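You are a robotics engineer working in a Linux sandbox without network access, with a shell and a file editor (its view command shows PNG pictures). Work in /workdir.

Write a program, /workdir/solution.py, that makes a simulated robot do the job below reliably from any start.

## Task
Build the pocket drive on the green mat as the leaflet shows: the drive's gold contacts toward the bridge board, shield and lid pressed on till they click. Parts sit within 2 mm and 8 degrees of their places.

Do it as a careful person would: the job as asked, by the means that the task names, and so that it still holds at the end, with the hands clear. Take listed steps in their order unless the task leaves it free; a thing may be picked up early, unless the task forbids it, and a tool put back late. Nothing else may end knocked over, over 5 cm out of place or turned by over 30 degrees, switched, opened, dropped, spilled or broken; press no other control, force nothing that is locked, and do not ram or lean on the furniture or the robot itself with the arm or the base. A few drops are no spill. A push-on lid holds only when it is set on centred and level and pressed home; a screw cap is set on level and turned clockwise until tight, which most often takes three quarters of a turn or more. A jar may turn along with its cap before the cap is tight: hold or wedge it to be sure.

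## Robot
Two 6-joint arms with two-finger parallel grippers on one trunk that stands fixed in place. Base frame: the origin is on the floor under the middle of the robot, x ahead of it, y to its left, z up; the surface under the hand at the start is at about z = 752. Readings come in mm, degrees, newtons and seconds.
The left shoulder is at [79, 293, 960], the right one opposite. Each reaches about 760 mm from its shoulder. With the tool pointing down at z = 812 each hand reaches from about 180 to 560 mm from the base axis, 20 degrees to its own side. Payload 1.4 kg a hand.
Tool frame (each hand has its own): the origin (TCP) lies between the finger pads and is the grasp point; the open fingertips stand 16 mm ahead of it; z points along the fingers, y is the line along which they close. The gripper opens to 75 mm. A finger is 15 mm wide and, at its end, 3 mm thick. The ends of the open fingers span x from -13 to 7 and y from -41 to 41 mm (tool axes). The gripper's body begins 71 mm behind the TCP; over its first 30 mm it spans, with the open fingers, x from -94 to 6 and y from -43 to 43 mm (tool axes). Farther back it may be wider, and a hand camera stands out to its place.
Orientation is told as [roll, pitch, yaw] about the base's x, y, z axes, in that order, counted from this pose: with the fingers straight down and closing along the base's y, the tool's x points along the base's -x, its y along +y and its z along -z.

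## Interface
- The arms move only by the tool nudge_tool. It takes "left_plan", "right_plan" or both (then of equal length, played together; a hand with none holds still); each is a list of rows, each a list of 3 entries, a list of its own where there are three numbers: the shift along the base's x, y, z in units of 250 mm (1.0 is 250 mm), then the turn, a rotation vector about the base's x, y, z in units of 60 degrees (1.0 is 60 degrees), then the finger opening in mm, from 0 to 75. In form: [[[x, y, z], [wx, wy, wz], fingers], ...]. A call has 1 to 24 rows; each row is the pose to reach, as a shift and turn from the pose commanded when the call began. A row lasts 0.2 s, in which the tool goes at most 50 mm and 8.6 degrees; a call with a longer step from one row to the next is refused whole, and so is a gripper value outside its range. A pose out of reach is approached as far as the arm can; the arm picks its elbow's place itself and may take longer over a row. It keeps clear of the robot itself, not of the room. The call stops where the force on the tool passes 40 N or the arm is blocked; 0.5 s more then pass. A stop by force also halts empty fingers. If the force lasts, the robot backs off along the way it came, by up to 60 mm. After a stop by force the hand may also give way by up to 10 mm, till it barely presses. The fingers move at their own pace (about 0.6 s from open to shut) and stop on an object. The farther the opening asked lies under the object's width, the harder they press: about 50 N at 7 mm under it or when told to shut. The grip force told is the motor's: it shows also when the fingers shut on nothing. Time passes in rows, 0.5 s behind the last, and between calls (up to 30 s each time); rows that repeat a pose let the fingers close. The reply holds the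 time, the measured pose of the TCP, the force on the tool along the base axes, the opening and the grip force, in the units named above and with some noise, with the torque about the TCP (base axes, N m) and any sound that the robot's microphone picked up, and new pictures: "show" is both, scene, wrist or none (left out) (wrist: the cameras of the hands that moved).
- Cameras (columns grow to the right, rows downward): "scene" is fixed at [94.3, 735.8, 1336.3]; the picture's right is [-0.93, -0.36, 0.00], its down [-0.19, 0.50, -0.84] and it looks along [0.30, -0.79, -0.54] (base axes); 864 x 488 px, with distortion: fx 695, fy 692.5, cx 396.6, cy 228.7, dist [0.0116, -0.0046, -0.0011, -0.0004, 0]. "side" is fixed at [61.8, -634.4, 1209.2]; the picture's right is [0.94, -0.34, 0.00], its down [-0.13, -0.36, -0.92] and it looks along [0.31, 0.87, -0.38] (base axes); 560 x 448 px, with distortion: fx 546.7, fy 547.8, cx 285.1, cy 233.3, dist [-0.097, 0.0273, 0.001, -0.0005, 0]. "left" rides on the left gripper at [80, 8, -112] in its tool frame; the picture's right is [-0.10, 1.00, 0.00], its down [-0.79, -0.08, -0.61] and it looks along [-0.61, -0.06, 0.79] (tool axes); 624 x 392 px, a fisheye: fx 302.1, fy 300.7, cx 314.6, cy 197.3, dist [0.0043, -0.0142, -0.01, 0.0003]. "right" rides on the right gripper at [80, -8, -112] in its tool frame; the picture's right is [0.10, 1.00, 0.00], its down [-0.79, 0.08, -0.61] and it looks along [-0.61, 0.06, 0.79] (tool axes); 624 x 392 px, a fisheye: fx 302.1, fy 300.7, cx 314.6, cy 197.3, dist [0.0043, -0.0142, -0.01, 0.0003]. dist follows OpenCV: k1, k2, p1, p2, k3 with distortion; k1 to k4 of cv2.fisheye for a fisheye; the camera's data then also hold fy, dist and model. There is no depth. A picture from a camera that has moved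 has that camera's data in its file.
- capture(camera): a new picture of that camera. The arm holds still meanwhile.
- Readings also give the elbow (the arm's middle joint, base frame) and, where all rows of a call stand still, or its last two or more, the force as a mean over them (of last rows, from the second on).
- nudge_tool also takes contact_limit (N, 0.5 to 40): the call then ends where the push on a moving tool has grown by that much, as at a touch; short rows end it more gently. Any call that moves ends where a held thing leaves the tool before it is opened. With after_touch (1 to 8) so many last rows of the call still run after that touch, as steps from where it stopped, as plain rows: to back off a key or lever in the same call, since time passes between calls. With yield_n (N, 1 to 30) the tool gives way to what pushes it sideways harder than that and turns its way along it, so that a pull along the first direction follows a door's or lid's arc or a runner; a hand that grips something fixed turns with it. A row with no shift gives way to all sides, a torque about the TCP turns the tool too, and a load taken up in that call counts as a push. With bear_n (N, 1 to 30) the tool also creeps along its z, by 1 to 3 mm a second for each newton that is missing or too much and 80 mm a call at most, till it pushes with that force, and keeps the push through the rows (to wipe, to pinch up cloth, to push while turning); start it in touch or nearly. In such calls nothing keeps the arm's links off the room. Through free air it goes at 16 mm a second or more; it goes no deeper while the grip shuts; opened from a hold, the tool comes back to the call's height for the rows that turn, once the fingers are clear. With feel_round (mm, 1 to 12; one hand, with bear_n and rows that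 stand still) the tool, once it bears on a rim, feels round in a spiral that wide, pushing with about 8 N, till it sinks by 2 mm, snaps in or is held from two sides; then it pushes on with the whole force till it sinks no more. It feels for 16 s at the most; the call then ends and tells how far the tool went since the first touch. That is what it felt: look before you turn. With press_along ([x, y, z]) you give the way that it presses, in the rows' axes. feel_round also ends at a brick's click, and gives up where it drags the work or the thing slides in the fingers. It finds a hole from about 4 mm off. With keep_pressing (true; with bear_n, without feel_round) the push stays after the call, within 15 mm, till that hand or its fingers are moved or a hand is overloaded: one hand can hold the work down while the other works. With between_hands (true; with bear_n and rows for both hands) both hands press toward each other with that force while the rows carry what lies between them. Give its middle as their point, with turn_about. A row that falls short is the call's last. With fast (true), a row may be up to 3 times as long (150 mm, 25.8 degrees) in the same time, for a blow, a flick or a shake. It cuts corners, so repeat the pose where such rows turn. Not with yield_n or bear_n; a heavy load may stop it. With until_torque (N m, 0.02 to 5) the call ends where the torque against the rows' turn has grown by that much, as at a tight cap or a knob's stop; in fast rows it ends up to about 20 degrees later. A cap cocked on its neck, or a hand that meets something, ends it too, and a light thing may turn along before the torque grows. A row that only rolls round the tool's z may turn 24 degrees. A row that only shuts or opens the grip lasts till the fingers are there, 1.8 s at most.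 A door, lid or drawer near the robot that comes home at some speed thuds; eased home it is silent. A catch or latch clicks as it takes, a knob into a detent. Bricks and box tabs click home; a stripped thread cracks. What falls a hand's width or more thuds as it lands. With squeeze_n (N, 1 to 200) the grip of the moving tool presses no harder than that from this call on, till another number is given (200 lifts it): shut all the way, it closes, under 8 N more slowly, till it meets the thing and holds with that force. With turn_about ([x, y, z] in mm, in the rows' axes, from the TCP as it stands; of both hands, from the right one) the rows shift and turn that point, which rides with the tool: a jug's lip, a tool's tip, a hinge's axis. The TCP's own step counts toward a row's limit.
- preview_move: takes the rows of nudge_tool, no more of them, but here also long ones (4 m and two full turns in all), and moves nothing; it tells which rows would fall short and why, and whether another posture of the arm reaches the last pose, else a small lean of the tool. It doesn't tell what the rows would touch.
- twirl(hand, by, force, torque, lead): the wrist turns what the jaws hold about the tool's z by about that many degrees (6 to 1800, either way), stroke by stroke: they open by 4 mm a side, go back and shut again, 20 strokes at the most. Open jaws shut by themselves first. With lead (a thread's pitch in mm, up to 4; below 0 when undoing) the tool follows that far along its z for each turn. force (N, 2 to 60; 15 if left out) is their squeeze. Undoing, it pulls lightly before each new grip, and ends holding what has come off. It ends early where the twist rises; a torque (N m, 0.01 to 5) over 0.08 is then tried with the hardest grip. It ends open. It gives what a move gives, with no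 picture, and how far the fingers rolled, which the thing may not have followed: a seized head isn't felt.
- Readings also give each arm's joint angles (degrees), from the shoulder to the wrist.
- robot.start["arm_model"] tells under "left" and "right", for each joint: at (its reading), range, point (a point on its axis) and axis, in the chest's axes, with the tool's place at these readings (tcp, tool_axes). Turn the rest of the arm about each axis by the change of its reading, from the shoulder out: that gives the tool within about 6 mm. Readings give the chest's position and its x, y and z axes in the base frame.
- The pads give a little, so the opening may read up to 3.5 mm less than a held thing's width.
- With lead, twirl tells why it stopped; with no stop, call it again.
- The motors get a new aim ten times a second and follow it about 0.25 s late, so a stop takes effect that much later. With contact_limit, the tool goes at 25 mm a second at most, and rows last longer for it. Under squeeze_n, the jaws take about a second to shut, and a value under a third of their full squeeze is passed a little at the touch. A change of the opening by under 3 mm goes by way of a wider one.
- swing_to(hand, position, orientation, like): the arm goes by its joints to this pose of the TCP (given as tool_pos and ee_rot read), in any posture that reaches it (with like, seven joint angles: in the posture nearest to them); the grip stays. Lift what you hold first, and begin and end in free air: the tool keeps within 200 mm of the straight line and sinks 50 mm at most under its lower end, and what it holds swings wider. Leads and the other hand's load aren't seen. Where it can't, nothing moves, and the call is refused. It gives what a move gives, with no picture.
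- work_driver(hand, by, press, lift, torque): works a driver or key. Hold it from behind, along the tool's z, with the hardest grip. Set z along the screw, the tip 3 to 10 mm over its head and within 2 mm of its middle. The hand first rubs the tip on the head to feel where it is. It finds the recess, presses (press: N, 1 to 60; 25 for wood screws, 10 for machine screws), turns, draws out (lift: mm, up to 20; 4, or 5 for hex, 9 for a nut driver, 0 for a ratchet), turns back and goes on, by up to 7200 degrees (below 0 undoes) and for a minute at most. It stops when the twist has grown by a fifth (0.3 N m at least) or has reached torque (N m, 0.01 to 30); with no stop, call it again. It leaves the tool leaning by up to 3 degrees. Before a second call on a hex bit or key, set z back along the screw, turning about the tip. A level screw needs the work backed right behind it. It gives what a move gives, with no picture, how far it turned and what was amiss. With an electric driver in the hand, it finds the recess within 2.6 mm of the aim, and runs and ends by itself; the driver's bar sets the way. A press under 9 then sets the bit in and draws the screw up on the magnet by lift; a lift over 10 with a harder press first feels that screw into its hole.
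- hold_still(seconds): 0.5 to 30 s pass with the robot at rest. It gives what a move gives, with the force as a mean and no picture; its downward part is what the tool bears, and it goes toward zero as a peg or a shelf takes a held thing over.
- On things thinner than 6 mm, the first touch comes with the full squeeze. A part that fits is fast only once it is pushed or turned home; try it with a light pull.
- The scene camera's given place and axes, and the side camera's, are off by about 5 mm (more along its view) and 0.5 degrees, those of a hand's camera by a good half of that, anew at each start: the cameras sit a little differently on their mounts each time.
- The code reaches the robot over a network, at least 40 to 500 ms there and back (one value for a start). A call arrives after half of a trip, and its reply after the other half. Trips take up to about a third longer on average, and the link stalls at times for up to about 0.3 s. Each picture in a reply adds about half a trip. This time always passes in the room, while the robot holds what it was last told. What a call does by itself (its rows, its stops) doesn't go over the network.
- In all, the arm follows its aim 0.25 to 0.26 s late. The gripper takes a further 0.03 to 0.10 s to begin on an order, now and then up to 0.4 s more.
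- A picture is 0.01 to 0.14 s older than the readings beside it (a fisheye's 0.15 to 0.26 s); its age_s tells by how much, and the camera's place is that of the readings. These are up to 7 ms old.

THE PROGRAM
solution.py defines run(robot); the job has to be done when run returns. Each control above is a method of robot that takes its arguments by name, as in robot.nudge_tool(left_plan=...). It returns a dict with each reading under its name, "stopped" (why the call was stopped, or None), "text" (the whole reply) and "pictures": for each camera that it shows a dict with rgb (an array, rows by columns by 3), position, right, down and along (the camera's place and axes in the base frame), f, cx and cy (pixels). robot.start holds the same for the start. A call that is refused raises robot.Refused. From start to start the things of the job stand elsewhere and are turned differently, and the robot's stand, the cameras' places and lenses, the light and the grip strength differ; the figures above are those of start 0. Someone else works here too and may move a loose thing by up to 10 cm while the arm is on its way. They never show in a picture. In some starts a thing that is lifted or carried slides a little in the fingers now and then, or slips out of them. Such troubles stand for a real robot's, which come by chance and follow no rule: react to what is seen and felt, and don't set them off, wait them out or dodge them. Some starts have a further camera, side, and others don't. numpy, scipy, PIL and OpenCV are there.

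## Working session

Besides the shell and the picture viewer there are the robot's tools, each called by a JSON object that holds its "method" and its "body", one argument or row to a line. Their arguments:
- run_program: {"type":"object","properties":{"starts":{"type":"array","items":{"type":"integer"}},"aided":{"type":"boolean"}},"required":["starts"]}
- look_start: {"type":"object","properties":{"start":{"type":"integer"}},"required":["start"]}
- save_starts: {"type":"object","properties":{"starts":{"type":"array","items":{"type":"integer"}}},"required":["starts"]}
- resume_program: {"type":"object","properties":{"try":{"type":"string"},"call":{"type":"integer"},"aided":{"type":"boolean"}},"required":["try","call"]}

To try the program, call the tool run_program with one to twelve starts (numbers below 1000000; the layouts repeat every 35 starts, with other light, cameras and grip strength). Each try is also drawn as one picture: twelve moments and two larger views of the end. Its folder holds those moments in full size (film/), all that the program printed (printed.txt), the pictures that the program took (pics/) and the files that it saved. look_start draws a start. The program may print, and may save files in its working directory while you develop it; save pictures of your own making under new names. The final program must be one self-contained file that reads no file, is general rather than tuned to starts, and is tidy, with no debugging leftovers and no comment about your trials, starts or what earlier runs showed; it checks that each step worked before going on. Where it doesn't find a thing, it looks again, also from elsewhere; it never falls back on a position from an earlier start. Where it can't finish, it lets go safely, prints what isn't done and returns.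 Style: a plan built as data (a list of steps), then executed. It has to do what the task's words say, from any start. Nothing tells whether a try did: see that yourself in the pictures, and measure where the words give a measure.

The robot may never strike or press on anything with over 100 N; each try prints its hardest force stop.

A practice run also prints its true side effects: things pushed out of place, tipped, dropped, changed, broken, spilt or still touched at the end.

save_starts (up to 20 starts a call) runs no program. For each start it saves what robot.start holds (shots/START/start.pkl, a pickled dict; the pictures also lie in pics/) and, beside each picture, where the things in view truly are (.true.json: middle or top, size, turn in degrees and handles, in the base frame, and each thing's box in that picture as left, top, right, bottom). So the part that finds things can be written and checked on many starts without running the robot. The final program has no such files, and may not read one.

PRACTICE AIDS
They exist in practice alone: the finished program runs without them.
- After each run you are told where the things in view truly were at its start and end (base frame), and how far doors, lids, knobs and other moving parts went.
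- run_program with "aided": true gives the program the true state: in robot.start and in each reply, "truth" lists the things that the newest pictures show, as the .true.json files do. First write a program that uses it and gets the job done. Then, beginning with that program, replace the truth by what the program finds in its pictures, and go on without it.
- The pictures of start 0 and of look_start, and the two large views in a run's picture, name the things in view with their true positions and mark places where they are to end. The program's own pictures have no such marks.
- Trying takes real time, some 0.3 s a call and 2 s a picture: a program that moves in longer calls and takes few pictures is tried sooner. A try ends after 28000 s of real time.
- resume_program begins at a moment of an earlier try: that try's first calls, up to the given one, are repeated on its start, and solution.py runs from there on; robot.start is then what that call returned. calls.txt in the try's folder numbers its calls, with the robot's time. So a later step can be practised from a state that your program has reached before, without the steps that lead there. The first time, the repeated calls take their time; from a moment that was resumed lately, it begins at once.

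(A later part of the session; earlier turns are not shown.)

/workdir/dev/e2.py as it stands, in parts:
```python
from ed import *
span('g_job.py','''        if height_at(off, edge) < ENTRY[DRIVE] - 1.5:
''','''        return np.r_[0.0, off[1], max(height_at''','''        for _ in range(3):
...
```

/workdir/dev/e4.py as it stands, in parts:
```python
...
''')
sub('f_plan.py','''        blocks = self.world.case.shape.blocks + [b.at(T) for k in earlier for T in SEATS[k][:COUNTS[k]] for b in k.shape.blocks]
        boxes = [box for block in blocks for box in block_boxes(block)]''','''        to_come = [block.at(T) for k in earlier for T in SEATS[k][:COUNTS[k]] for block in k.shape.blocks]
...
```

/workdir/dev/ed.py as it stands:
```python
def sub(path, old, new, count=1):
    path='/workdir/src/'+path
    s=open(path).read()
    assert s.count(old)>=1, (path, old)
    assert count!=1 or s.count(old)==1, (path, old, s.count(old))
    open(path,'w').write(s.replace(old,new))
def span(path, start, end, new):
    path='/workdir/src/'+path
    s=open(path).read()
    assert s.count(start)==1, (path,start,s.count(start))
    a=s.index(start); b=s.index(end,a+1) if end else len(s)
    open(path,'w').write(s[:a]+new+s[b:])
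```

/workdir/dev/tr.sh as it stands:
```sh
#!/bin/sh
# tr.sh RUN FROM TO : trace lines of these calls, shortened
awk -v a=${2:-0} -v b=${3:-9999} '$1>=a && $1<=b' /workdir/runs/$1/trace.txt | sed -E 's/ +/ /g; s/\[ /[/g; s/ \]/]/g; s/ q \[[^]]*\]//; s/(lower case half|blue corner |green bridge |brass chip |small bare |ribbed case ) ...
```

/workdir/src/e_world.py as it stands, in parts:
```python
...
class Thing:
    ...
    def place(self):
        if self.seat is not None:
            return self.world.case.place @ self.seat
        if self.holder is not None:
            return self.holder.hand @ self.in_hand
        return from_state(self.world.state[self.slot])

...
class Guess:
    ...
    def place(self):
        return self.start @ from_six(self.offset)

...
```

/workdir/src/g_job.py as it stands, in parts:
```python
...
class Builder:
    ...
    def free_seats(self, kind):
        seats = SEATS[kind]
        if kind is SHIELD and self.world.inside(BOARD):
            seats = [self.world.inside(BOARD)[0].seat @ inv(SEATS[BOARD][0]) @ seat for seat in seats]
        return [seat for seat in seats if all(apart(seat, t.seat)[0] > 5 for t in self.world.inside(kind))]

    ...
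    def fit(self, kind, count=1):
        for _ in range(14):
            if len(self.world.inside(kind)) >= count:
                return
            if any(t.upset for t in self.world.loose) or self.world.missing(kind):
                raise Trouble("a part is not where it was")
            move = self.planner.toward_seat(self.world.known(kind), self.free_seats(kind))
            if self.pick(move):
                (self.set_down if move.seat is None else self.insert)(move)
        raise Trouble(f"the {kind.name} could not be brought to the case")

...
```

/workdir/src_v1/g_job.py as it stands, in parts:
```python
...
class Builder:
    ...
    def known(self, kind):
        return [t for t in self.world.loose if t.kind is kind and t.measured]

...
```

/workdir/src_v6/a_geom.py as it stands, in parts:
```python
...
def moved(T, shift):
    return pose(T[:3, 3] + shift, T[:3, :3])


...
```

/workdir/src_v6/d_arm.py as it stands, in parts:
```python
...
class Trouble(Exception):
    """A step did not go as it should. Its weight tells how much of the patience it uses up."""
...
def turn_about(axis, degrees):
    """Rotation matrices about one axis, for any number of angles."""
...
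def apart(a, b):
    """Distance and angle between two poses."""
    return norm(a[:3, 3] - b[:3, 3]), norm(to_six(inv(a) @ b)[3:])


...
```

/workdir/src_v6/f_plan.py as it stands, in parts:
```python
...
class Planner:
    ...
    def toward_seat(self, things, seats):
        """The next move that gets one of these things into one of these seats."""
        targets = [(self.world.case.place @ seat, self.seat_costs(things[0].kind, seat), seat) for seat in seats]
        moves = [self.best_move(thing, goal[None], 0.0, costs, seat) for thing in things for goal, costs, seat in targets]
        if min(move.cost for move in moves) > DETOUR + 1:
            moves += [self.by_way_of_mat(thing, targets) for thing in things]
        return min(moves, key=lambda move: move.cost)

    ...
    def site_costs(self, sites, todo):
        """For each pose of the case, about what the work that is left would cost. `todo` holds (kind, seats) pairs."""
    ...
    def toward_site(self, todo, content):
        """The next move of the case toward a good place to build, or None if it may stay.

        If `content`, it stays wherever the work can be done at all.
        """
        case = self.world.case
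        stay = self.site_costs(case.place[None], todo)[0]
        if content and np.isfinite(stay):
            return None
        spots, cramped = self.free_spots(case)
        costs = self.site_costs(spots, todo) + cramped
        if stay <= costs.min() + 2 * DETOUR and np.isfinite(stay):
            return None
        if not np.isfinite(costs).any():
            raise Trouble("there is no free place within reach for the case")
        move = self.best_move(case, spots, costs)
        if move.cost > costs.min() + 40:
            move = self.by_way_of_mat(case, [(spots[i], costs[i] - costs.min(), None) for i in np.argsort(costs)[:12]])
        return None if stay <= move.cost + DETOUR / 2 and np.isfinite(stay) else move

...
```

{"method": "run_program", "body": {
  "starts": [140,142,154,164,173,174,141,143,145,147,149,151],
  "aided": true
}}

```text
start 140: the program ran to its end; ended at 442 s after 153 calls; force stops 0; side effects: none; picture: runs/030_start140/film.png
truly, at the start (base frame, mm): lower case half middle [381.0, -3.0, 758.0], turned -84.0 degrees; blue corner bumper middle [455.0, 75.0, 758.0], turned 170.0 degrees; blue corner bumper middle [414.0, 108.0, 758.0], turned 45.0 degrees; blue corner bumper middle [375.0, 150.0, 758.0], turned -99.0 degrees; blue corner bumper middle [292.0, -11.0, 758.0], turned -88.0 degrees; green bridge board middle [270.0, 246.0, 770.0], turned -91.0 degrees; small bare drive middle [340.0, 245.0, 770.0], turned -91.0 degrees; brass chip shield middle [220.0, 248.0, 769.0], turned -91.0 degrees; ribbed case lid middle [472.0, -73.0, 758.0], turned -83.0 degrees; parts board middle [290.0, 247.0, 761.0], turned -91.0 degrees; donor board middle [265.0, -235.0, 770.0], turned -90.0 degrees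; board rest middle [265.0, -235.0, 759.0], turned -90.0 degrees; head stack middle [275.0, 423.0, 773.0], turned -90.0 degrees; burnt board middle [450.0, -230.0, 756.0], turned -90.0 degrees; parts board middle [275.0, 470.0, 764.0], turned -90.0 degrees; blue magnet yoke middle [275.0, 486.0, 769.0], turned -90.0 degrees
truly, at the end (base frame, mm): lower case half middle [380.0, -2.0, 758.0], turned -84.0 degrees; blue corner bumper middle [360.0, -28.0, 761.0], turned -174.0 degrees; blue corner bumper middle [399.0, 46.0, 761.0], turned 6.0 degrees; blue corner bumper middle [352.0, 42.0, 761.0], turned 96.0 degrees; blue corner bumper middle [406.0, -24.0, 761.0], turned -84.0 degrees; green bridge board middle [385.0, -45.0, 761.0], turned -85.0 degrees; small bare drive middle [379.0, 9.0, 762.0], turned -84.0 degrees; brass chip shield middle [393.0, -43.0, 761.0], turned -85.0 degrees; ribbed case lid middle [380.0, -2.0, 764.0], turned -84.0 degrees; brass thumb screw middle [240.0, -380.0, 773.0], turned -90.0 degrees; head stack middle [275.0, 423.0, 773.0], turned -90.0 degrees; screw rest middle [240.0, -380.0, 759.0], turned -90.0 degrees; blue magnet yoke middle [275.0, 486.0, 769.0], turned -90.0 degrees; parts board middle [275.0, 470.0, 764.0], turned -90.0 degrees; donor board middle [265.0, -235.0, 770.0], turned -90.0 degrees; silver magnet yoke middle [275.0, 528.0, 771.0], turned -90.0 degrees
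The pocket drive is built.

start 142: the program ran to its end; ended at 454 s after 152 calls; force stops 0; side effects: none; picture: runs/030_start142/film.png
truly, at the start (base frame, mm): lower case half middle [325.0, -59.0, 758.0], turned -136.0 degrees; blue corner bumper middle [313.0, 45.0, 758.0], turned -105.0 degrees; blue corner bumper middle [447.0, -88.0, 758.0], turned -163.0 degrees; blue corner bumper middle [510.0, -70.0, 758.0], turned 24.0 degrees; blue corner bumper middle [228.0, 50.0, 758.0], turned 174.0 degrees; green bridge board middle [331.0, 169.0, 770.0], turned -79.0 degrees; small bare drive middle [400.0, 183.0, 770.0], turned -79.0 degrees; brass chip shield middle [282.0, 160.0, 769.0], turned -79.0 degrees; ribbed case lid middle [462.0, 23.0, 758.0], turned -101.0 degrees; donor board middle [265.0, -285.0, 770.0], turned -90.0 degrees; board rest middle [265.0, -285.0, 759.0], turned -90.0 degrees; parts board middle [350.0, 173.0, 761.0], turned -79.0 degrees; burnt board middle [450.0, -280.0, 756.0], turned -90.0 degrees; head stack middle [275.0, 373.0, 773.0], turned -90.0 degrees; brass thumb screw middle [240.0, -430.0, 773.0], turned -90.0 degrees; screw rest middle [240.0, -430.0, 759.0], turned -90.0 degrees
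truly, at the end (base frame, mm): lower case half middle [325.0, -56.0, 758.0], turned -136.0 degrees; blue corner bumper middle [324.0, -89.0, 761.0], turned -136.0 degrees; blue corner bumper middle [375.0, -40.0, 761.0], turned -47.0 degrees; blue corner bumper middle [343.0, -7.0, 761.0], turned 44.0 degrees; blue corner bumper middle [291.0, -56.0, 761.0], turned 134.0 degrees; green bridge board middle [294.0, -86.0, 761.0], turned -136.0 degrees; small bare drive middle [333.0, -48.0, 762.0], turned -136.0 degrees; brass chip shield middle [300.0, -91.0, 761.0], turned -136.0 degrees; ribbed case lid middle [325.0, -55.0, 765.0], turned -136.0 degrees; head stack middle [275.0, 373.0, 773.0], turned -90.0 degrees; brass thumb screw middle [240.0, -430.0, 773.0], turned -90.0 degrees; blue magnet yoke middle [275.0, 436.0, 769.0], turned -90.0 degrees; parts board middle [275.0, 420.0, 764.0], turned -90.0 degrees; donor board middle [265.0, -285.0, 770.0], turned -90.0 degrees; screw rest middle [240.0, -430.0, 759.0], turned -90.0 degrees; silver magnet yoke middle [275.0, 478.0, 771.0], turned -90.0 degrees
The pocket drive is built.

start 154: the program ran to its end; ended at 449 s after 153 calls; force stops 0; side effects: none; picture: runs/030_start154/film.png
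truly, at the start (base frame, mm): lower case half middle [379.0, 31.0, 758.0], turned 78.0 degrees; blue corner bumper middle [255.0, 260.0, 758.0], turned -110.0 degrees; blue corner bumper middle [293.0, 92.0, 758.0], turned 39.0 degrees; blue corner bumper middle [426.0, -113.0, 758.0], turned 130.0 degrees; blue corner bumper middle [286.0, 285.0, 758.0], turned -14.0 degrees; green bridge board middle [419.0, 221.0, 770.0], turned -96.0 degrees; small bare drive middle [488.0, 215.0, 770.0], turned -96.0 degrees; brass chip shield middle [369.0, 227.0, 769.0], turned -96.0 degrees; ribbed case lid middle [492.0, 33.0, 758.0], turned -89.0 degrees; head stack middle [325.0, 423.0, 773.0], turned -90.0 degrees; parts board middle [439.0, 220.0, 761.0], turned -96.0 degrees; blue magnet yoke middle [325.0, 486.0, 769.0], turned -90.0 degrees; parts board middle [325.0, 470.0, 764.0], turned -90.0 degrees; donor board middle [315.0, -235.0, 770.0], turned -90.0 degrees; board rest middle [315.0, -235.0, 759.0], turned -90.0 degrees; silver magnet yoke middle [325.0, 528.0, 771.0], turned -90.0 degrees
truly, at the end (base frame, mm): lower case half middle [379.0, 29.0, 758.0], turned 78.0 degrees; blue corner bumper middle [407.0, 48.0, 761.0], turned -12.0 degrees; blue corner bumper middle [392.0, -21.0, 761.0], turned -102.0 degrees; blue corner bumper middle [362.0, 58.0, 761.0], turned 78.0 degrees; blue corner bumper middle [347.0, -11.0, 761.0], turned 168.0 degrees; green bridge board middle [388.0, 71.0, 761.0], turned 77.0 degrees; small bare drive middle [377.0, 19.0, 762.0], turned 78.0 degrees; brass chip shield middle [380.0, 73.0, 761.0], turned 168.0 degrees; ribbed case lid middle [379.0, 29.0, 764.0], turned 78.0 degrees; brass thumb screw middle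 [290.0, -380.0, 773.0], turned -90.0 degrees; head stack middle [325.0, 423.0, 773.0], turned -90.0 degrees; screw rest middle [290.0, -380.0, 759.0], turned -90.0 degrees; blue magnet yoke middle [325.0, 486.0, 769.0], turned -90.0 degrees; parts board middle [325.0, 470.0, 764.0], turned -90.0 degrees; donor board middle [315.0, -235.0, 770.0], turned -90.0 degrees; silver magnet yoke middle [325.0, 528.0, 771.0], turned -90.0 degrees
The pocket drive is built.

start 164: the program ran to its end; ended at 688 s after 224 calls; force stops 0; side effects: none; picture: runs/030_start164/film.png
truly, at the start (base frame, mm): lower case half middle [355.0, -60.0, 758.0], turned 29.0 degrees; blue corner bumper middle [290.0, 116.0, 758.0], turned 139.0 degrees; blue corner bumper middle [514.0, 176.0, 758.0], turned -125.0 degrees; blue corner bumper middle [357.0, 136.0, 758.0], turned 46.0 degrees; blue corner bumper middle [454.0, 144.0, 758.0], turned -124.0 degrees; green bridge board middle [460.0, 264.0, 770.0], turned -90.0 degrees; small bare drive middle [530.0, 264.0, 770.0], turned -90.0 degrees; brass chip shield middle [410.0, 264.0, 769.0], turned -90.0 degrees; ribbed case lid middle [488.0, 71.0, 758.0], turned 172.0 degrees; head stack middle [375.0, 423.0, 773.0], turned -90.0 degrees; parts board middle [480.0, 264.0, 761.0], turned -90.0 degrees; parts board middle [375.0, 470.0, 764.0], turned -90.0 degrees; blue magnet yoke middle [375.0, 486.0, 769.0], turned -90.0 degrees; donor board middle [365.0, -235.0, 770.0], turned -90.0 degrees; board rest middle [365.0, -235.0, 759.0], turned -90.0 degrees; silver magnet yoke middle [375.0, 528.0, 771.0], turned -90.0 degrees
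truly, at the end (base frame, mm): lower case half middle [355.0, -59.0, 758.0], turned 28.0 degrees; blue corner bumper middle [303.0, -61.0, 761.0], turned 119.0 degrees; blue corner bumper middle [387.0, -68.0, 761.0], turned -61.0 degrees; blue corner bumper middle [365.0, -27.0, 761.0], turned 28.0 degrees; blue corner bumper middle [325.0, -102.0, 761.0], turned -152.0 degrees; green bridge board middle [392.0, -38.0, 761.0], turned 28.0 degrees; small bare drive middle [344.0, -64.0, 762.0], turned 29.0 degrees; brass chip shield middle [388.0, -31.0, 761.0], turned 118.0 degrees; ribbed case lid middle [355.0, -59.0, 764.0], turned 28.0 degrees; brass thumb screw middle [340.0, -380.0, 773.0], turned -90.0 degrees; head stack middle [375.0, 423.0, 773.0], turned -90.0 degrees; screw rest middle [340.0, -380.0, 759.0], turned -90.0 degrees; blue magnet yoke middle [375.0, 486.0, 769.0], turned -90.0 degrees; parts board middle [375.0, 470.0, 764.0], turned -90.0 degrees; donor board middle [365.0, -235.0, 770.0], turned -90.0 degrees; silver magnet yoke middle [375.0, 528.0, 771.0], turned -90.0 degrees
bumper 3 into its pocket: the left arm stopped: stopped in row 9 (left hand): the held thing left the tool; the commande
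The pocket drive is built.

start 173: the program ran to its end; ended at 456 s after 152 calls; force stops 0; side effects: none; picture: runs/030_start173/film.png
truly, at the start (base frame, mm): lower case half middle [562.0, -48.0, 758.0], turned 23.0 degrees; blue corner bumper middle [519.0, -208.0, 758.0], turned -136.0 degrees; blue corner bumper middle [349.0, -26.0, 758.0], turned 105.0 degrees; blue corner bumper middle [270.0, -197.0, 758.0], turned -145.0 degrees; blue corner bumper middle [407.0, -22.0, 758.0], turned 107.0 degrees; green bridge board middle [441.0, 113.0, 770.0], turned -94.0 degrees; small bare drive middle [510.0, 108.0, 770.0], turned -94.0 degrees; brass chip shield middle [391.0, 117.0, 769.0], turned -94.0 degrees; ribbed case lid middle [426.0, -187.0, 758.0], turned 61.0 degrees; head stack middle [375.0, 273.0, 773.0], turned -90.0 degrees; parts board middle [461.0, 112.0, 761.0], turned -94.0 degrees; donor board middle [365.0, -385.0, 770.0], turned -90.0 degrees; board rest middle [365.0, -385.0, 759.0], turned -90.0 degrees; parts board middle [375.0, 320.0, 764.0], turned -90.0 degrees; blue magnet yoke middle [375.0, 336.0, 769.0], turned -90.0 degrees; silver magnet yoke middle [375.0, 378.0, 771.0], turned -90.0 degrees
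truly, at the end (base frame, mm): lower case half middle [348.0, -92.0, 758.0], turned 29.0 degrees; blue corner bumper middle [381.0, -100.0, 761.0], turned -61.0 degrees; blue corner bumper middle [297.0, -94.0, 761.0], turned 118.0 degrees; blue corner bumper middle [319.0, -134.0, 761.0], turned -151.0 degrees; blue corner bumper middle [358.0, -60.0, 761.0], turned 29.0 degrees; green bridge board middle [386.0, -71.0, 761.0], turned 29.0 degrees; small bare drive middle [339.0, -97.0, 762.0], turned 29.0 degrees; brass chip shield middle [381.0, -64.0, 761.0], turned -151.0 degrees; ribbed case lid middle [348.0, -92.0, 764.0], turned 29.0 degrees; donor board middle [365.0, -385.0, 770.0], turned -90.0 degrees; silver magnet yoke middle [375.0, 378.0, 771.0], turned -90.0 degrees; blue magnet yoke middle [375.0, 336.0, 769.0], turned -90.0 degrees; board rest middle [365.0, -385.0, 759.0], turned -90.0 degrees; parts board middle [375.0, 320.0, 764.0], turned -90.0 degrees; head stack middle [375.0, 273.0, 773.0], turned -90.0 degrees; brass thumb screw middle [340.0, -530.0, 773.0], turned -90.0 degrees
The pocket drive is built.

start 174: the program ran to its end; ended at 574 s after 194 calls; force stops 0; side effects: none; picture: runs/030_start174/film.png
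truly, at the start (base frame, mm): lower case half middle [447.0, 107.0, 758.0], turned -173.0 degrees; blue corner bumper middle [231.0, 146.0, 758.0], turned -156.0 degrees; blue corner bumper middle [272.0, 69.0, 758.0], turned -135.0 degrees; blue corner bumper middle [338.0, 129.0, 758.0], turned -5.0 degrees; blue corner bumper middle [224.0, 36.0, 758.0], turned -140.0 degrees; green bridge board middle [294.0, 246.0, 770.0], turned -89.0 degrees; small bare drive middle [364.0, 248.0, 770.0], turned -89.0 degrees; brass chip shield middle [244.0, 245.0, 769.0], turned -89.0 degrees; ribbed case lid middle [364.0, -27.0, 758.0], turned 39.0 degrees; parts board middle [314.0, 247.0, 761.0], turned -89.0 degrees; donor board middle [265.0, -235.0, 770.0], turned -90.0 degrees; board rest middle [265.0, -235.0, 759.0], turned -90.0 degrees; head stack middle [275.0, 423.0, 773.0], turned -90.0 degrees; parts board middle [275.0, 470.0, 764.0], turned -90.0 degrees; burnt board middle [450.0, -230.0, 756.0], turned -90.0 degrees; clear service cover middle [445.0, 470.0, 773.0], turned -90.0 degrees
truly, at the end (base frame, mm): lower case half middle [447.0, 106.0, 758.0], turned -173.0 degrees; blue corner bumper middle [420.0, 126.0, 761.0], turned 97.0 degrees; blue corner bumper middle [426.0, 80.0, 761.0], turned -173.0 degrees; blue corner bumper middle [496.0, 89.0, 761.0], turned -83.0 degrees; blue corner bumper middle [489.0, 135.0, 761.0], turned 7.0 degrees; green bridge board middle [404.0, 101.0, 761.0], turned -173.0 degrees; small bare drive middle [457.0, 108.0, 762.0], turned -173.0 degrees; brass chip shield middle [406.0, 93.0, 761.0], turned -172.0 degrees; ribbed case lid middle [447.0, 106.0, 764.0], turned -173.0 degrees; brass thumb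 screw middle [240.0, -380.0, 773.0], turned -90.0 degrees; head stack middle [275.0, 423.0, 773.0], turned -90.0 degrees; screw rest middle [240.0, -380.0, 759.0], turned -90.0 degrees; blue magnet yoke middle [275.0, 486.0, 769.0], turned -90.0 degrees; parts board middle [275.0, 470.0, 764.0], turned -90.0 degrees; donor board middle [265.0, -235.0, 770.0], turned -90.0 degrees; parts board middle [314.0, 246.0, 761.0], turned -89.0 degrees
bumper 4 into its pocket: the fingers did not close on the bumper as they should
The pocket drive is built.

start 141: the program ran to its end; ended at 491 s after 172 calls; force stops 0; side effects: none; picture: runs/030_start141/film.png
truly, at the start (base frame, mm): lower case half middle [321.0, -99.0, 758.0], turned 82.0 degrees; blue corner bumper middle [430.0, -102.0, 758.0], turned -117.0 degrees; blue corner bumper middle [422.0, -173.0, 758.0], turned 75.0 degrees; blue corner bumper middle [440.0, -260.0, 758.0], turned -41.0 degrees; blue corner bumper middle [506.0, -9.0, 758.0], turned -105.0 degrees; green bridge board middle [444.0, 96.0, 770.0], turned -93.0 degrees; small bare drive middle [514.0, 93.0, 770.0], turned -93.0 degrees; brass chip shield middle [394.0, 100.0, 769.0], turned -93.0 degrees; ribbed case lid middle [533.0, -113.0, 758.0], turned -129.0 degrees; head stack middle [375.0, 273.0, 773.0], turned -90.0 degrees; parts board middle [464.0, 96.0, 761.0], turned -93.0 degrees; donor board middle [365.0, -385.0, 770.0], turned -90.0 degrees; board rest middle [365.0, -385.0, 759.0], turned -90.0 degrees; parts board middle [375.0, 320.0, 764.0], turned -90.0 degrees; blue magnet yoke middle [375.0, 336.0, 769.0], turned -90.0 degrees; silver magnet yoke middle [375.0, 378.0, 771.0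], turned -90.0 degrees
truly, at the end (base frame, mm): lower case half middle [320.0, -102.0, 758.0], turned 83.0 degrees; blue corner bumper middle [337.0, -151.0, 761.0], turned -97.0 degrees; blue corner bumper middle [300.0, -74.0, 761.0], turned 83.0 degrees; blue corner bumper middle [346.0, -81.0, 761.0], turned -8.0 degrees; blue corner bumper middle [291.0, -144.0, 761.0], turned 173.0 degrees; green bridge board middle [325.0, -59.0, 761.0], turned 82.0 degrees; small bare drive middle [318.0, -113.0, 762.0], turned 83.0 degrees; brass chip shield middle [317.0, -58.0, 761.0], turned -98.0 degrees; ribbed case lid middle [320.0, -102.0, 764.0], turned 83.0 degrees; donor board middle [365.0, -385.0, 770.0], turned -90.0 degrees; silver magnet yoke middle [375.0, 378.0, 771.0], turned -90.0 degrees; blue magnet yoke middle [375.0, 336.0, 769.0], turned -90.0 degrees; board rest middle [365.0, -385.0, 759.0], turned -90.0 degrees; parts board middle [375.0, 320.0, 764.0], turned -90.0 degrees; head stack middle [375.0, 273.0, 773.0], turned -90.0 degrees; brass thumb screw middle [340.0, -530.0, 773.0], turned -90.0 degrees
The pocket drive is built.

start 143: the program ran to its end; ended at 654 s after 199 calls; force stops 0; side effects: none; picture: runs/030_start143/film.png
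truly, at the start (base frame, mm): lower case half middle [520.0, 32.0, 758.0], turned -24.0 degrees; blue corner bumper middle [468.0, -73.0, 758.0], turned -55.0 degrees; blue corner bumper middle [249.0, 120.0, 758.0], turned 42.0 degrees; blue corner bumper middle [287.0, 8.0, 758.0], turned -145.0 degrees; blue corner bumper middle [402.0, 21.0, 758.0], turned 122.0 degrees; green bridge board middle [380.0, 174.0, 770.0], turned -77.0 degrees; small bare drive middle [448.0, 190.0, 770.0], turned -77.0 degrees; brass chip shield middle [331.0, 164.0, 769.0], turned -77.0 degrees; ribbed case lid middle [304.0, -128.0, 758.0], turned 39.0 degrees; parts board middle [399.0, 179.0, 761.0], turned -77.0 degrees; head stack middle [325.0, 373.0, 773.0], turned -90.0 degrees; parts board middle [325.0, 420.0, 764.0], turned -90.0 degrees; blue magnet yoke middle [325.0, 436.0, 769.0], turned -90.0 degrees; donor board middle [315.0, -285.0, 770.0], turned -90.0 degrees; silver magnet yoke middle [325.0, 478.0, 771.0], turned -90.0 degrees; clear service cover middle [495.0, 420.0, 773.0], turned -90.0 degrees
truly, at the end (base frame, mm): lower case half middle [363.0, -29.0, 758.0], turned -30.0 degrees; blue corner bumper middle [335.0, 14.0, 761.0], turned 60.0 degrees; blue corner bumper middle [396.0, -21.0, 761.0], turned -30.0 degrees; blue corner bumper middle [312.0, -26.0, 761.0], turned 150.0 degrees; blue corner bumper middle [373.0, -61.0, 761.0], turned -120.0 degrees; green bridge board middle [400.0, -51.0, 761.0], turned -30.0 degrees; small bare drive middle [353.0, -24.0, 762.0], turned -30.0 degrees; brass chip shield middle [404.0, -43.0, 761.0], turned -31.0 degrees; ribbed case lid middle [363.0, -29.0, 764.0], turned -30.0 degrees; brass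 thumb screw middle [290.0, -430.0, 773.0], turned -90.0 degrees; head stack middle [325.0, 373.0, 773.0], turned -90.0 degrees; blue magnet yoke middle [325.0, 436.0, 769.0], turned -90.0 degrees; donor board middle [315.0, -285.0, 770.0], turned -90.0 degrees; screw rest middle [290.0, -430.0, 759.0], turned -90.0 degrees; parts board middle [325.0, 420.0, 764.0], turned -90.0 degrees; board rest middle [315.0, -285.0, 759.0], turned -90.0 degrees
bumper 2 into its pocket: the left arm stopped: stopped in row 17 (left hand): the held thing left the tool; the command
The pocket drive is built.

start 145: the program ran to its end; ended at 500 s after 170 calls; force stops 0; side effects: none; picture: runs/030_start145/film.png
truly, at the start (base frame, mm): lower case half middle [537.0, -4.0, 758.0], turned 147.0 degrees; blue corner bumper middle [357.0, 44.0, 758.0], turned 73.0 degrees; blue corner bumper middle [529.0, 249.0, 758.0], turned -59.0 degrees; blue corner bumper middle [556.0, -95.0, 758.0], turned -84.0 degrees; blue corner bumper middle [419.0, 30.0, 758.0], turned -22.0 degrees; green bridge board middle [471.0, 142.0, 770.0], turned -89.0 degrees; small bare drive middle [541.0, 144.0, 770.0], turned -89.0 degrees; brass chip shield middle [421.0, 141.0, 769.0], turned -89.0 degrees; ribbed case lid middle [426.0, -162.0, 758.0], turned 109.0 degrees; donor board middle [365.0, -285.0, 770.0], turned -90.0 degrees; board rest middle [365.0, -285.0, 759.0], turned -90.0 degrees; head stack middle [375.0, 373.0, 773.0], turned -90.0 degrees; parts board middle [491.0, 143.0, 761.0], turned -89.0 degrees; burnt board middle [550.0, -280.0, 756.0], turned -90.0 degrees; parts board middle [375.0, 420.0, 764.0], turned -90.0 degrees; blue magnet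 yoke middle [375.0, 436.0, 769.0], turned -90.0 degrees
truly, at the end (base frame, mm): lower case half middle [350.0, -50.0, 758.0], turned -150.0 degrees; blue corner bumper middle [402.0, -47.0, 761.0], turned -60.0 degrees; blue corner bumper middle [379.0, -7.0, 761.0], turned 30.0 degrees; blue corner bumper middle [318.0, -42.0, 761.0], turned 120.0 degrees; blue corner bumper middle [341.0, -82.0, 761.0], turned -150.0 degrees; green bridge board middle [313.0, -71.0, 761.0], turned -151.0 degrees; small bare drive middle [359.0, -45.0, 762.0], turned -150.0 degrees; brass chip shield middle [317.0, -78.0, 761.0], turned -151.0 degrees; ribbed case lid middle [350.0, -50.0, 764.0], turned -150.0 degrees; brass thumb screw middle [340.0, -430.0, 773.0], turned -90.0 degrees; screw rest middle [340.0, -430.0, 759.0], turned -90.0 degrees; parts board middle [375.0, 420.0, 764.0], turned -90.0 degrees; donor board middle [365.0, -285.0, 770.0], turned -90.0 degrees; board rest middle [365.0, -285.0, 759.0], turned -90.0 degrees; clear service cover middle [545.0, 420.0, 773.0], turned -90.0 degrees; scrap tray middle [390.0, -627.0, 763.0], turned -90.0 degrees
The pocket drive is built.

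start 147: the program ran to its end; ended at 820 s after 300 calls; force stops 0; side effects: none; picture: runs/030_start147/film.png
truly, at the start (base frame, mm): lower case half middle [472.0, -128.0, 758.0], turned 99.0 degrees; blue corner bumper middle [447.0, 24.0, 758.0], turned -99.0 degrees; blue corner bumper middle [209.0, 173.0, 758.0], turned 138.0 degrees; blue corner bumper middle [266.0, 103.0, 758.0], turned 68.0 degrees; blue corner bumper middle [404.0, 79.0, 758.0], turned 19.0 degrees; green bridge board middle [365.0, 184.0, 770.0], turned -89.0 degrees; small bare drive middle [435.0, 186.0, 770.0], turned -89.0 degrees; brass chip shield middle [315.0, 183.0, 769.0], turned -89.0 degrees; ribbed case lid middle [342.0, -86.0, 758.0], turned 47.0 degrees; parts board middle [385.0, 185.0, 761.0], turned -89.0 degrees; donor board middle [265.0, -285.0, 770.0], turned -90.0 degrees; board rest middle [265.0, -285.0, 759.0], turned -90.0 degrees; head stack middle [275.0, 373.0, 773.0], turned -90.0 degrees; burnt board middle [450.0, -280.0, 756.0], turned -90.0 degrees; clear service cover middle [445.0, 420.0, 773.0], turned -90.0 degrees; parts board middle [275.0, 420.0, 764.0], turned -90.0 degrees
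truly, at the end (base frame, mm): lower case half middle [294.0, 12.0, 758.0], turned -150.0 degrees; blue corner bumper middle [323.0, 55.0, 761.0], turned 30.0 degrees; blue corner bumper middle [262.0, 20.0, 761.0], turned 120.0 degrees; blue corner bumper middle [346.0, 15.0, 761.0], turned -59.0 degrees; green bridge board middle [257.0, -9.0, 761.0], turned -150.0 degrees; small bare drive middle [304.0, 17.0, 762.0], turned -150.0 degrees; brass chip shield middle [262.0, -16.0, 761.0], turned -149.0 degrees; ribbed case lid middle [294.0, 12.0, 764.0], turned -150.0 degrees; head stack middle [275.0, 373.0, 773.0], turned -90.0 degrees; brass thumb screw middle [240.0, -430.0, 773.0], turned -90.0 degrees; blue magnet yoke middle [275.0, 436.0, 769.0], turned -90.0 degrees; parts board middle [275.0, 420.0, 764.0], turned -90.0 degrees; donor board middle [265.0, -285.0, 770.0], turned -90.0 degrees; screw rest middle [240.0, -430.0, 759.0], turned -90.0 degrees; silver magnet yoke middle [275.0, 478.0, 771.0], turned -90.0 degrees; board rest middle [265.0, -285.0, 759.0], turned -90.0 degrees
shield over the chip: the chip shield could not be brought to the case
The pocket drive is built.

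start 149: the program ran to its end; ended at 671 s after 212 calls; force stops 0; side effects: none; picture: runs/030_start149/film.png
truly, at the start (base frame, mm): lower case half middle [577.0, -9.0, 758.0], turned -15.0 degrees; blue corner bumper middle [614.0, 70.0, 758.0], turned -178.0 degrees; blue corner bumper middle [423.0, -48.0, 758.0], turned 81.0 degrees; blue corner bumper middle [343.0, 65.0, 758.0], turned 127.0 degrees; blue corner bumper middle [346.0, -21.0, 758.0], turned -118.0 degrees; green bridge board middle [451.0, 187.0, 770.0], turned -89.0 degrees; small bare drive middle [521.0, 189.0, 770.0], turned -89.0 degrees; brass chip shield middle [401.0, 187.0, 769.0], turned -89.0 degrees; ribbed case lid middle [582.0, -159.0, 758.0], turned -117.0 degrees; parts board middle [471.0, 188.0, 761.0], turned -89.0 degrees; donor board middle [415.0, -285.0, 770.0], turned -90.0 degrees; board rest middle [415.0, -285.0, 759.0], turned -90.0 degrees; head stack middle [425.0, 373.0, 773.0], turned -90.0 degrees; brass thumb screw middle [390.0, -430.0, 773.0], turned -90.0 degrees; parts board middle [425.0, 420.0, 764.0], turned -90.0 degrees; blue magnet yoke middle [425.0, 436.0, 769.0], turned -90.0 degrees
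truly, at the end (base frame, mm): lower case half middle [432.0, 47.0, 758.0], turned -120.0 degrees; blue corner bumper middle [435.0, 98.0, 761.0], turned 60.0 degrees; blue corner bumper middle [400.0, 38.0, 761.0], turned 150.0 degrees; blue corner bumper middle [476.0, 75.0, 761.0], turned -30.0 degrees; blue corner bumper middle [440.0, 14.0, 761.0], turned -120.0 degrees; green bridge board middle [410.0, 10.0, 761.0], turned -121.0 degrees; small bare drive middle [437.0, 56.0, 762.0], turned -120.0 degrees; brass chip shield middle [418.0, 6.0, 761.0], turned -121.0 degrees; ribbed case lid middle [432.0, 47.0, 764.0], turned -120.0 degrees; brass thumb screw middle [390.0, -430.0, 773.0], turned -90.0 degrees; head stack middle [425.0, 373.0, 773.0], turned -90.0 degrees; screw rest middle [390.0, -430.0, 759.0], turned -90.0 degrees; blue magnet yoke middle [425.0, 436.0, 769.0], turned -90.0 degrees; donor board middle [415.0, -285.0, 770.0], turned -90.0 degrees; parts board middle [425.0, 420.0, 764.0], turned -90.0 degrees; silver magnet yoke middle [425.0, 478.0, 771.0], turned -90.0 degrees
bumper 1 into its pocket: the bumper is not where it was
The pocket drive is built.

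start 151: the program ran to its end; ended at 541 s after 177 calls; force stops 0; side effects: none; picture: runs/030_start151/film.png
truly, at the start (base frame, mm): lower case half middle [591.0, 109.0, 758.0], turned 96.0 degrees; blue corner bumper middle [445.0, 80.0, 758.0], turned -73.0 degrees; blue corner bumper middle [368.0, 45.0, 758.0], turned -5.0 degrees; blue corner bumper middle [441.0, -47.0, 758.0], turned 15.0 degrees; blue corner bumper middle [409.0, 111.0, 758.0], turned -27.0 degrees; green bridge board middle [436.0, 256.0, 770.0], turned -96.0 degrees; small bare drive middle [506.0, 250.0, 770.0], turned -96.0 degrees; brass chip shield middle [386.0, 262.0, 769.0], turned -96.0 degrees; ribbed case lid middle [568.0, -46.0, 758.0], turned -51.0 degrees; parts board middle [456.0, 255.0, 761.0], turned -96.0 degrees; head stack middle [375.0, 423.0, 773.0], turned -90.0 degrees; donor board middle [365.0, -235.0, 770.0], turned -90.0 degrees; parts board middle [375.0, 470.0, 764.0], turned -90.0 degrees; board rest middle [365.0, -235.0, 759.0], turned -90.0 degrees; blue magnet yoke middle [375.0, 486.0, 769.0], turned -90.0 degrees; silver magnet yoke middle [375.0, 528.0, 771.0], turned -90.0 degrees
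truly, at the end (base frame, mm): lower case half middle [341.0, -52.0, 758.0], turned 60.0 degrees; blue corner bumper middle [298.0, -80.0, 761.0], turned 150.0 degrees; blue corner bumper middle [338.0, -103.0, 761.0], turned -120.0 degrees; blue corner bumper middle [333.0, -19.0, 761.0], turned 60.0 degrees; blue corner bumper middle [373.0, -42.0, 761.0], turned -30.0 degrees; green bridge board middle [363.0, -14.0, 761.0], turned 60.0 degrees; small bare drive middle [335.0, -61.0, 762.0], turned 60.0 degrees; brass chip shield middle [355.0, -11.0, 761.0], turned -29.0 degrees; ribbed case lid middle [341.0, -52.0, 765.0], turned 60.0 degrees; brass thumb screw middle [340.0, -380.0, 773.0], turned -90.0 degrees; head stack middle [375.0, 423.0, 773.0], turned -90.0 degrees; screw rest middle [340.0, -380.0, 759.0], turned -90.0 degrees; blue magnet yoke middle [375.0, 486.0, 769.0], turned -90.0 degrees; parts board middle [375.0, 470.0, 764.0], turned -90.0 degrees; donor board middle [365.0, -235.0, 770.0], turned -90.0 degrees; silver magnet yoke middle [375.0, 528.0, 771.0], turned -90.0 degrees
The pocket drive is built.
```

```bash
cd /workdir; V='view|tips|update|held| \. [lr] ' W=170 dev/tr.sh 030_start147 0 999 | grep -E "move|=====|TROUBLE|pick |truth" | awk '$1>30 && $1<200' | cut -c1-150 | head -90
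```

```text
35 truth half 250,35 y-152 t0 z0 | board in 43.8,-0.7 y0 t1 z4
36 truth half 250,35 y-152 t0 z0 | board in 43.8,-0.7 y0 t0 z4
38 ===== check the bridge board
40 truth bumper 447,24 y-99 t0 z0 | bumper 209,173 y138 t0 z0 | bumper 266,103 y68 t0 z0 | bumper 404,79 y19 t0 z0 | board in 42.9,0.6 y1 t0 z4 | driv
40 ===== shield over the chip
40 move left chip shield [0. 0. 2.6 0. 0. 0.] [348. 86. 752. 0. 0. -30.] 36.60 False
42 pick chip shield [312.89 183.12 765.86 0.02 -0.02 -88.9] moved 0.80 0.11
42 truth shield 315,183 y-89 t0 z14
51 move left chip shield [0. 0. 2.6 0. 0. 0.] [348. 86. 752. 0. 0. -30.] 36.26 False
52 pick chip shield [348.25 85.5 752. -0. -0. -29.46] moved 0.99 0.32
52 truth shield 350,86 y-29 t0 z0
60 move left chip shield [0. 0. 2.6 0. 0. 0.] [348. 86. 752. 0. 0. -30.] 36.26 False
61 pick chip shield [348.97 85.28 752. -0. -0. -30.16] moved 0.89 0.21
61 truth shield 351,85 y-30 t0 z0
70 move left chip shield [0. 0. 2.6 0. 0. 0.] [348. 86. 752. 0. 0. -30.] 36.26 False
71 pick chip shield [348.75 85.31 752. -0. -0. -29.46] moved 0.66 0.83
71 truth shield 351,85 y-30 t0 z0
80 move left chip shield [0. 0. 2.6 0. 0. 0.] [348. 86. 752. 0. 0. -30.] 36.26 False
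81 pick chip shield [348.57 85.62 752. -0. -0. -30.18] moved 0.51 0.33
81 truth shield 350,85 y-30 t0 z0
90 move left chip shield [0. 0. 2.6 0. 0. 0.] [348. 86. 752. 0. 0. -30.] 36.26 False
91 pick chip shield [348.75 86.03 752. -0. -0. -29.77] moved 0.73 0.24
91 truth shield 350,86 y-30 t0 z0
99 move left chip shield [0. 0. 2.6 0. 0. 0.] [348. 86. 752. 0. 0. -30.] 36.26 False
100 pick chip shield [347.84 86.22 752. -0. -0. -30.24] moved 0.55 0.25
100 truth shield 350,86 y-30 t0 z0
109 move left chip shield [0. 0. 2.6 0. 0. 0.] [348. 86. 752. 0. 0. -30.] 36.26 False
110 pick chip shield [349.25 84.67 752. -0. -0. -29.8] moved 0.39 0.08
110 truth shield 351,84 y-29 t0 z0
118 move left chip shield [0. 0. 2.6 0. 0. 0.] [348. 86. 752. 0. 0. -30.] 36.26 False
119 pick chip shield [348.71 85.74 752. -0. -0. -30.19] moved 0.56 0.02
119 truth shield 350,85 y-30 t0 z0
127 move left chip shield [0. 0. 2.6 0. 0. 0.] [348. 86. 752. 0. 0. -30.] 36.26 False
128 pick chip shield [347.82 85.89 752. -0. -0. -29.74] moved 0.52 0.06
128 truth shield 349,85 y-30 t0 z0
137 move left chip shield [0. 0. 2.6 0. 0. 0.] [348. 86. 752. 0. 0. -30.] 36.26 False
138 pick chip shield [348.34 85.97 752. -0. -0. -30.32] moved 0.45 0.27
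138 truth shield 350,85 y-30 t0 z0
146 move left chip shield [0. 0. 2.6 0. 0. 0.] [348. 86. 752. 0. 0. -30.] 36.27 False
147 pick chip shield [349.01 85.17 752. -0. -0. -29.76] moved 0.73 0.16
147 truth shield 351,84 y-30 t0 z0
155 move left chip shield [0. 0. 2.6 0. 0. 0.] [348. 86. 752. 0. 0. -30.] 36.26 False
156 pick chip shield [348.81 85.49 752. -0. -0. -29.92] moved 0.94 0.01
156 truth shield 350,85 y-30 t0 z0
165 move left chip shield [0. 0. 2.6 0. 0. 0.] [348. 86. 752. 0. 0. -30.] 36.26 False
166 pick chip shield [348.55 85.99 752. -0. -0. -30.34] moved 0.59 0.21
166 truth shield 350,85 y-30 t0 z0
175 TROUBLE the chip shield could not be brought to the case 
177 ===== find the parts
177 ===== stand up parts that fell or sit askew
177 ===== bring the case within reach
177 move left case [0. 0. 1.5 0. 0. 180.] [294. 14. 752. -0. -0. -150.] 12.24 False
178 pick case [247.33 36.8 752.09 -0.02 0.01 -152.52] moved 0.07 0.01
178 truth half 248,36 y-153 t0 z0 | lid 342,-86 y47 t0 z0
187 ===== bridge board onto its pins
187 ===== check the bridge board
189 truth bumper 447,24 y-99 t0 z0 | bumper 209,173 y138 t0 z0 | bumper 266,103 y68 t0 z0 | bumper 404,79 y19 t0 z0 | board in 43.0,0.6 y1 t0 z4 | dri
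189 ===== shield over the chip
189 move left chip shield [0. 0. 2.6 0. 0. 90.] [261.46 -14.81 758.2 0. -0. -149.18] 1.76 True
190 pick chip shield [348.18 85.75 752. 0. -0. -30.01] moved 0.33 0.11
190 truth shield 350,85 y-30 t0 z0
```

```bash
cd /workdir; V='view|tips' W=170 dev/tr.sh 030_start174 0 999 | grep -B16 -A3 "TROUBLE" | cut -c1-170 | head -60;  V='view|tips|update|held| \. [lr] ' W=220 dev/tr.sh 030_start147 0 999 | grep -A12 "check the bumpers" | tail -14
```

```text
106 update case [4.29 -2.93 5.06 -0.83 0.72 -0.29] 5.73 0.32 0.97
106 update lid [0.14 -0.15 -1.7 0.94 -0.06 0.28] 8.84 0.22 1.00
107 . r 319.30 [413. 60.6 820. 135.6] miss [0.3 -0.4 1.1] F [-0.4 -1.2 0.5] w 74.90 0.10 
108 . r 321.70 [409.2 110.8 796.8 165.1] miss [0.6 0.9 2.9] F [-0.1 -0.2 0.3] w 74.90 0.20 PIC 
108 update case [-1.84 1.84 2.24 0.77 -0.27 0.04] 3.09 0.35 0.87
108 update lid [-0.25 -0.21 -1.02 0.23 -0.56 0.15] 3.70 0.21 1.00
108 move right bumper [-3.8 5.5 6.6 0. 0. 180.] [280. 36. 752. -0. -0. -90.] 8.71 False
109 . r 330.00 [229.6 32.1 792.5 39.9] miss [0.9 -1.5 -1.1] F [0.5 1.9 0.] w 74.90 0.00 
110 . r 331.40 [230.3 33.5 779.9 39.9] miss [1.4 -0.1 1.8] F [0.3 0.3 0.9] w 74.90 0.10 PIC 
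110 update bumper [2.37 2.55 -1.44 0.03 0.9 -0.6] 3.72 0.24 1.00
110 pick bumper [224.26 34.82 752. 0. 0. -140.16] moved 1.07 0.10
110 truth bumper in 24.8,-22.7 y-89 t0 z2 | bumper in 24.6,23.6 y1 t0 z2 | bumper in -45.9,22.9 y91 t0 z2 | bumper 218,11 y-145 t1 z0
111 . r 333.80 [231.6 37. 780. 40.2] miss [1.1 0.1 1.] F [0.8 -0.2 0.5] w 14.30 0.10 
112 . r 335.70 [230.2 33.5 759.1 39.9] miss [0.6 0.3 1.9] F [-0.5 -1.1 0.5] w 14.30 0.10 
113 . r 336.80 [230.4 33.6 758.6 39.9] miss [0.8 0.4 1.4] F [-0.6 -0.4 0.] w 0.00 38.90 
113 gripped [0.11 0.6 -0.02 -0.16 -0.13 0.01] 0.00 2.05
113 TROUBLE the fingers did not close on the bumper as they should 
114 . r 338.40 [229.9 33.9 758.6 40.] miss [0.3 0.6 1.4] F [0. -0.2 0.7] w 5.80 0.10 
115 . r 339.50 [229.5 32.5 789.3 40.] miss [0.5 -0.3 -1.5] F [-0.5 0.5 -0.9] w 5.80 0.10 
115 ===== find the parts
259 ===== check the bumpers
260 checked bridge board [-0.78 0.08 -0.27 -0.22 3.67 0.8] 0.46 False
260 checked bumper [-0.08 0.45 -0.07 1.01 0.25 1.45] 0.07 False
260 checked bumper [0.48 0.02 -0.24 0.4 -1.53 -1.04] -0.02 False
260 checked bumper [0.09 -0.36 0.1 -4.39 -1.07 -1.13] 0.72 False
260 checked bumper [-0.85 -0.15 0.12 -0.29 6.13 0.07] 0.85 False
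261 checked bridge board [-0.59 -0.06 0.17 -1.34 3.09 0.53] 1.24 True
261 checked bumper [-0.02 -0.01 0.6 1.1 -0.53 0.63] 0.78 True
261 checked bumper [0.1 -0.36 0.4 -1.42 -1.64 -0.98] 0.75 True
261 checked bumper [-0.23 -0.45 -1.46 -4.25 3.97 -0.9] -0.52 True
261 checked bumper [-0.46 -0. 1.06 0.74 3.03 0.29] 1.48 True
261 truth bumper in -46.6,-22.7 y-180 t0 z2 | bumper in 23.8,23.2 y0 t0 z2 | bumper in 23.7,-22.9 y-90 t0 z2 | bumper in -46.5,23.4 y90 t0 z2 | board in 42.5,-0.3 y0 t0 z4 | drive 435,186 y-89 t0 z14 | shield in 41.7,8.2
261 ===== drive between the bumpers, contacts toward the board
```

```bash
cd /workdir/dev; cat > e3.py <<'EOF'
from ed import *
sub('f_plan.py','''        If `content`, it stays wherever the work can be done at all.
        """
        case = self.world.case
        stay = self.site_costs(case.place[None], todo)[0]
''','''        If `content`, it stays wherever the work can be done at all; if not, only where it has some room to slide.
        """
        case, slide = self.world.case, 0.0 if content else 4.0
        stay = self.site_costs(np.array([moved(case.place, slide * turn_about(2, a)[0]) for a in (0, 90, 180, 270)]), todo).max()
''')
sub('g_job.py','''            move = self.planner.toward_seat(self.world.known(kind), self.free_seats(kind))
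''','''            move = self.planner.toward_seat(self.world.known(kind), self.free_seats(kind))
            if move.seat is None and np.isfinite(move.cost) and max(apart(move.goal, move.thing.place)) < 4:
                raise Trouble(f"no arm reaches the place of the {kind.name}")
''')
EOF
python e3.py; cd ..; ./build.sh; python dev/tidy.py /tmp/t.py
```

```text
2632 solution.py
unused: []
2534 lines; longest 129 ; over 125: 1 ; trace left: 0
```

```bash
cd /workdir/dev; cat > e4.py <<'EOF'
from ed import *
sub('f_plan.py','''        stay = self.site_costs(np.array([moved(case.place, slide * turn_about(2, a)[0]) for a in (0, 90, 180, 270)]), todo).max()
''','''        nearby = np.array([moved(case.place, slide * turn_about(2, angle)[0]) for angle in (0, 90, 180, 270)])
        stay = self.site_costs(nearby, todo).max()
''')
EOF
python e4.py; cd ..; ./build.sh; python dev/tidy.py /tmp/t.py
```

```text
2633 solution.py
unused: []
2535 lines; longest 125 ; over 125: 0 ; trace left: 0
```

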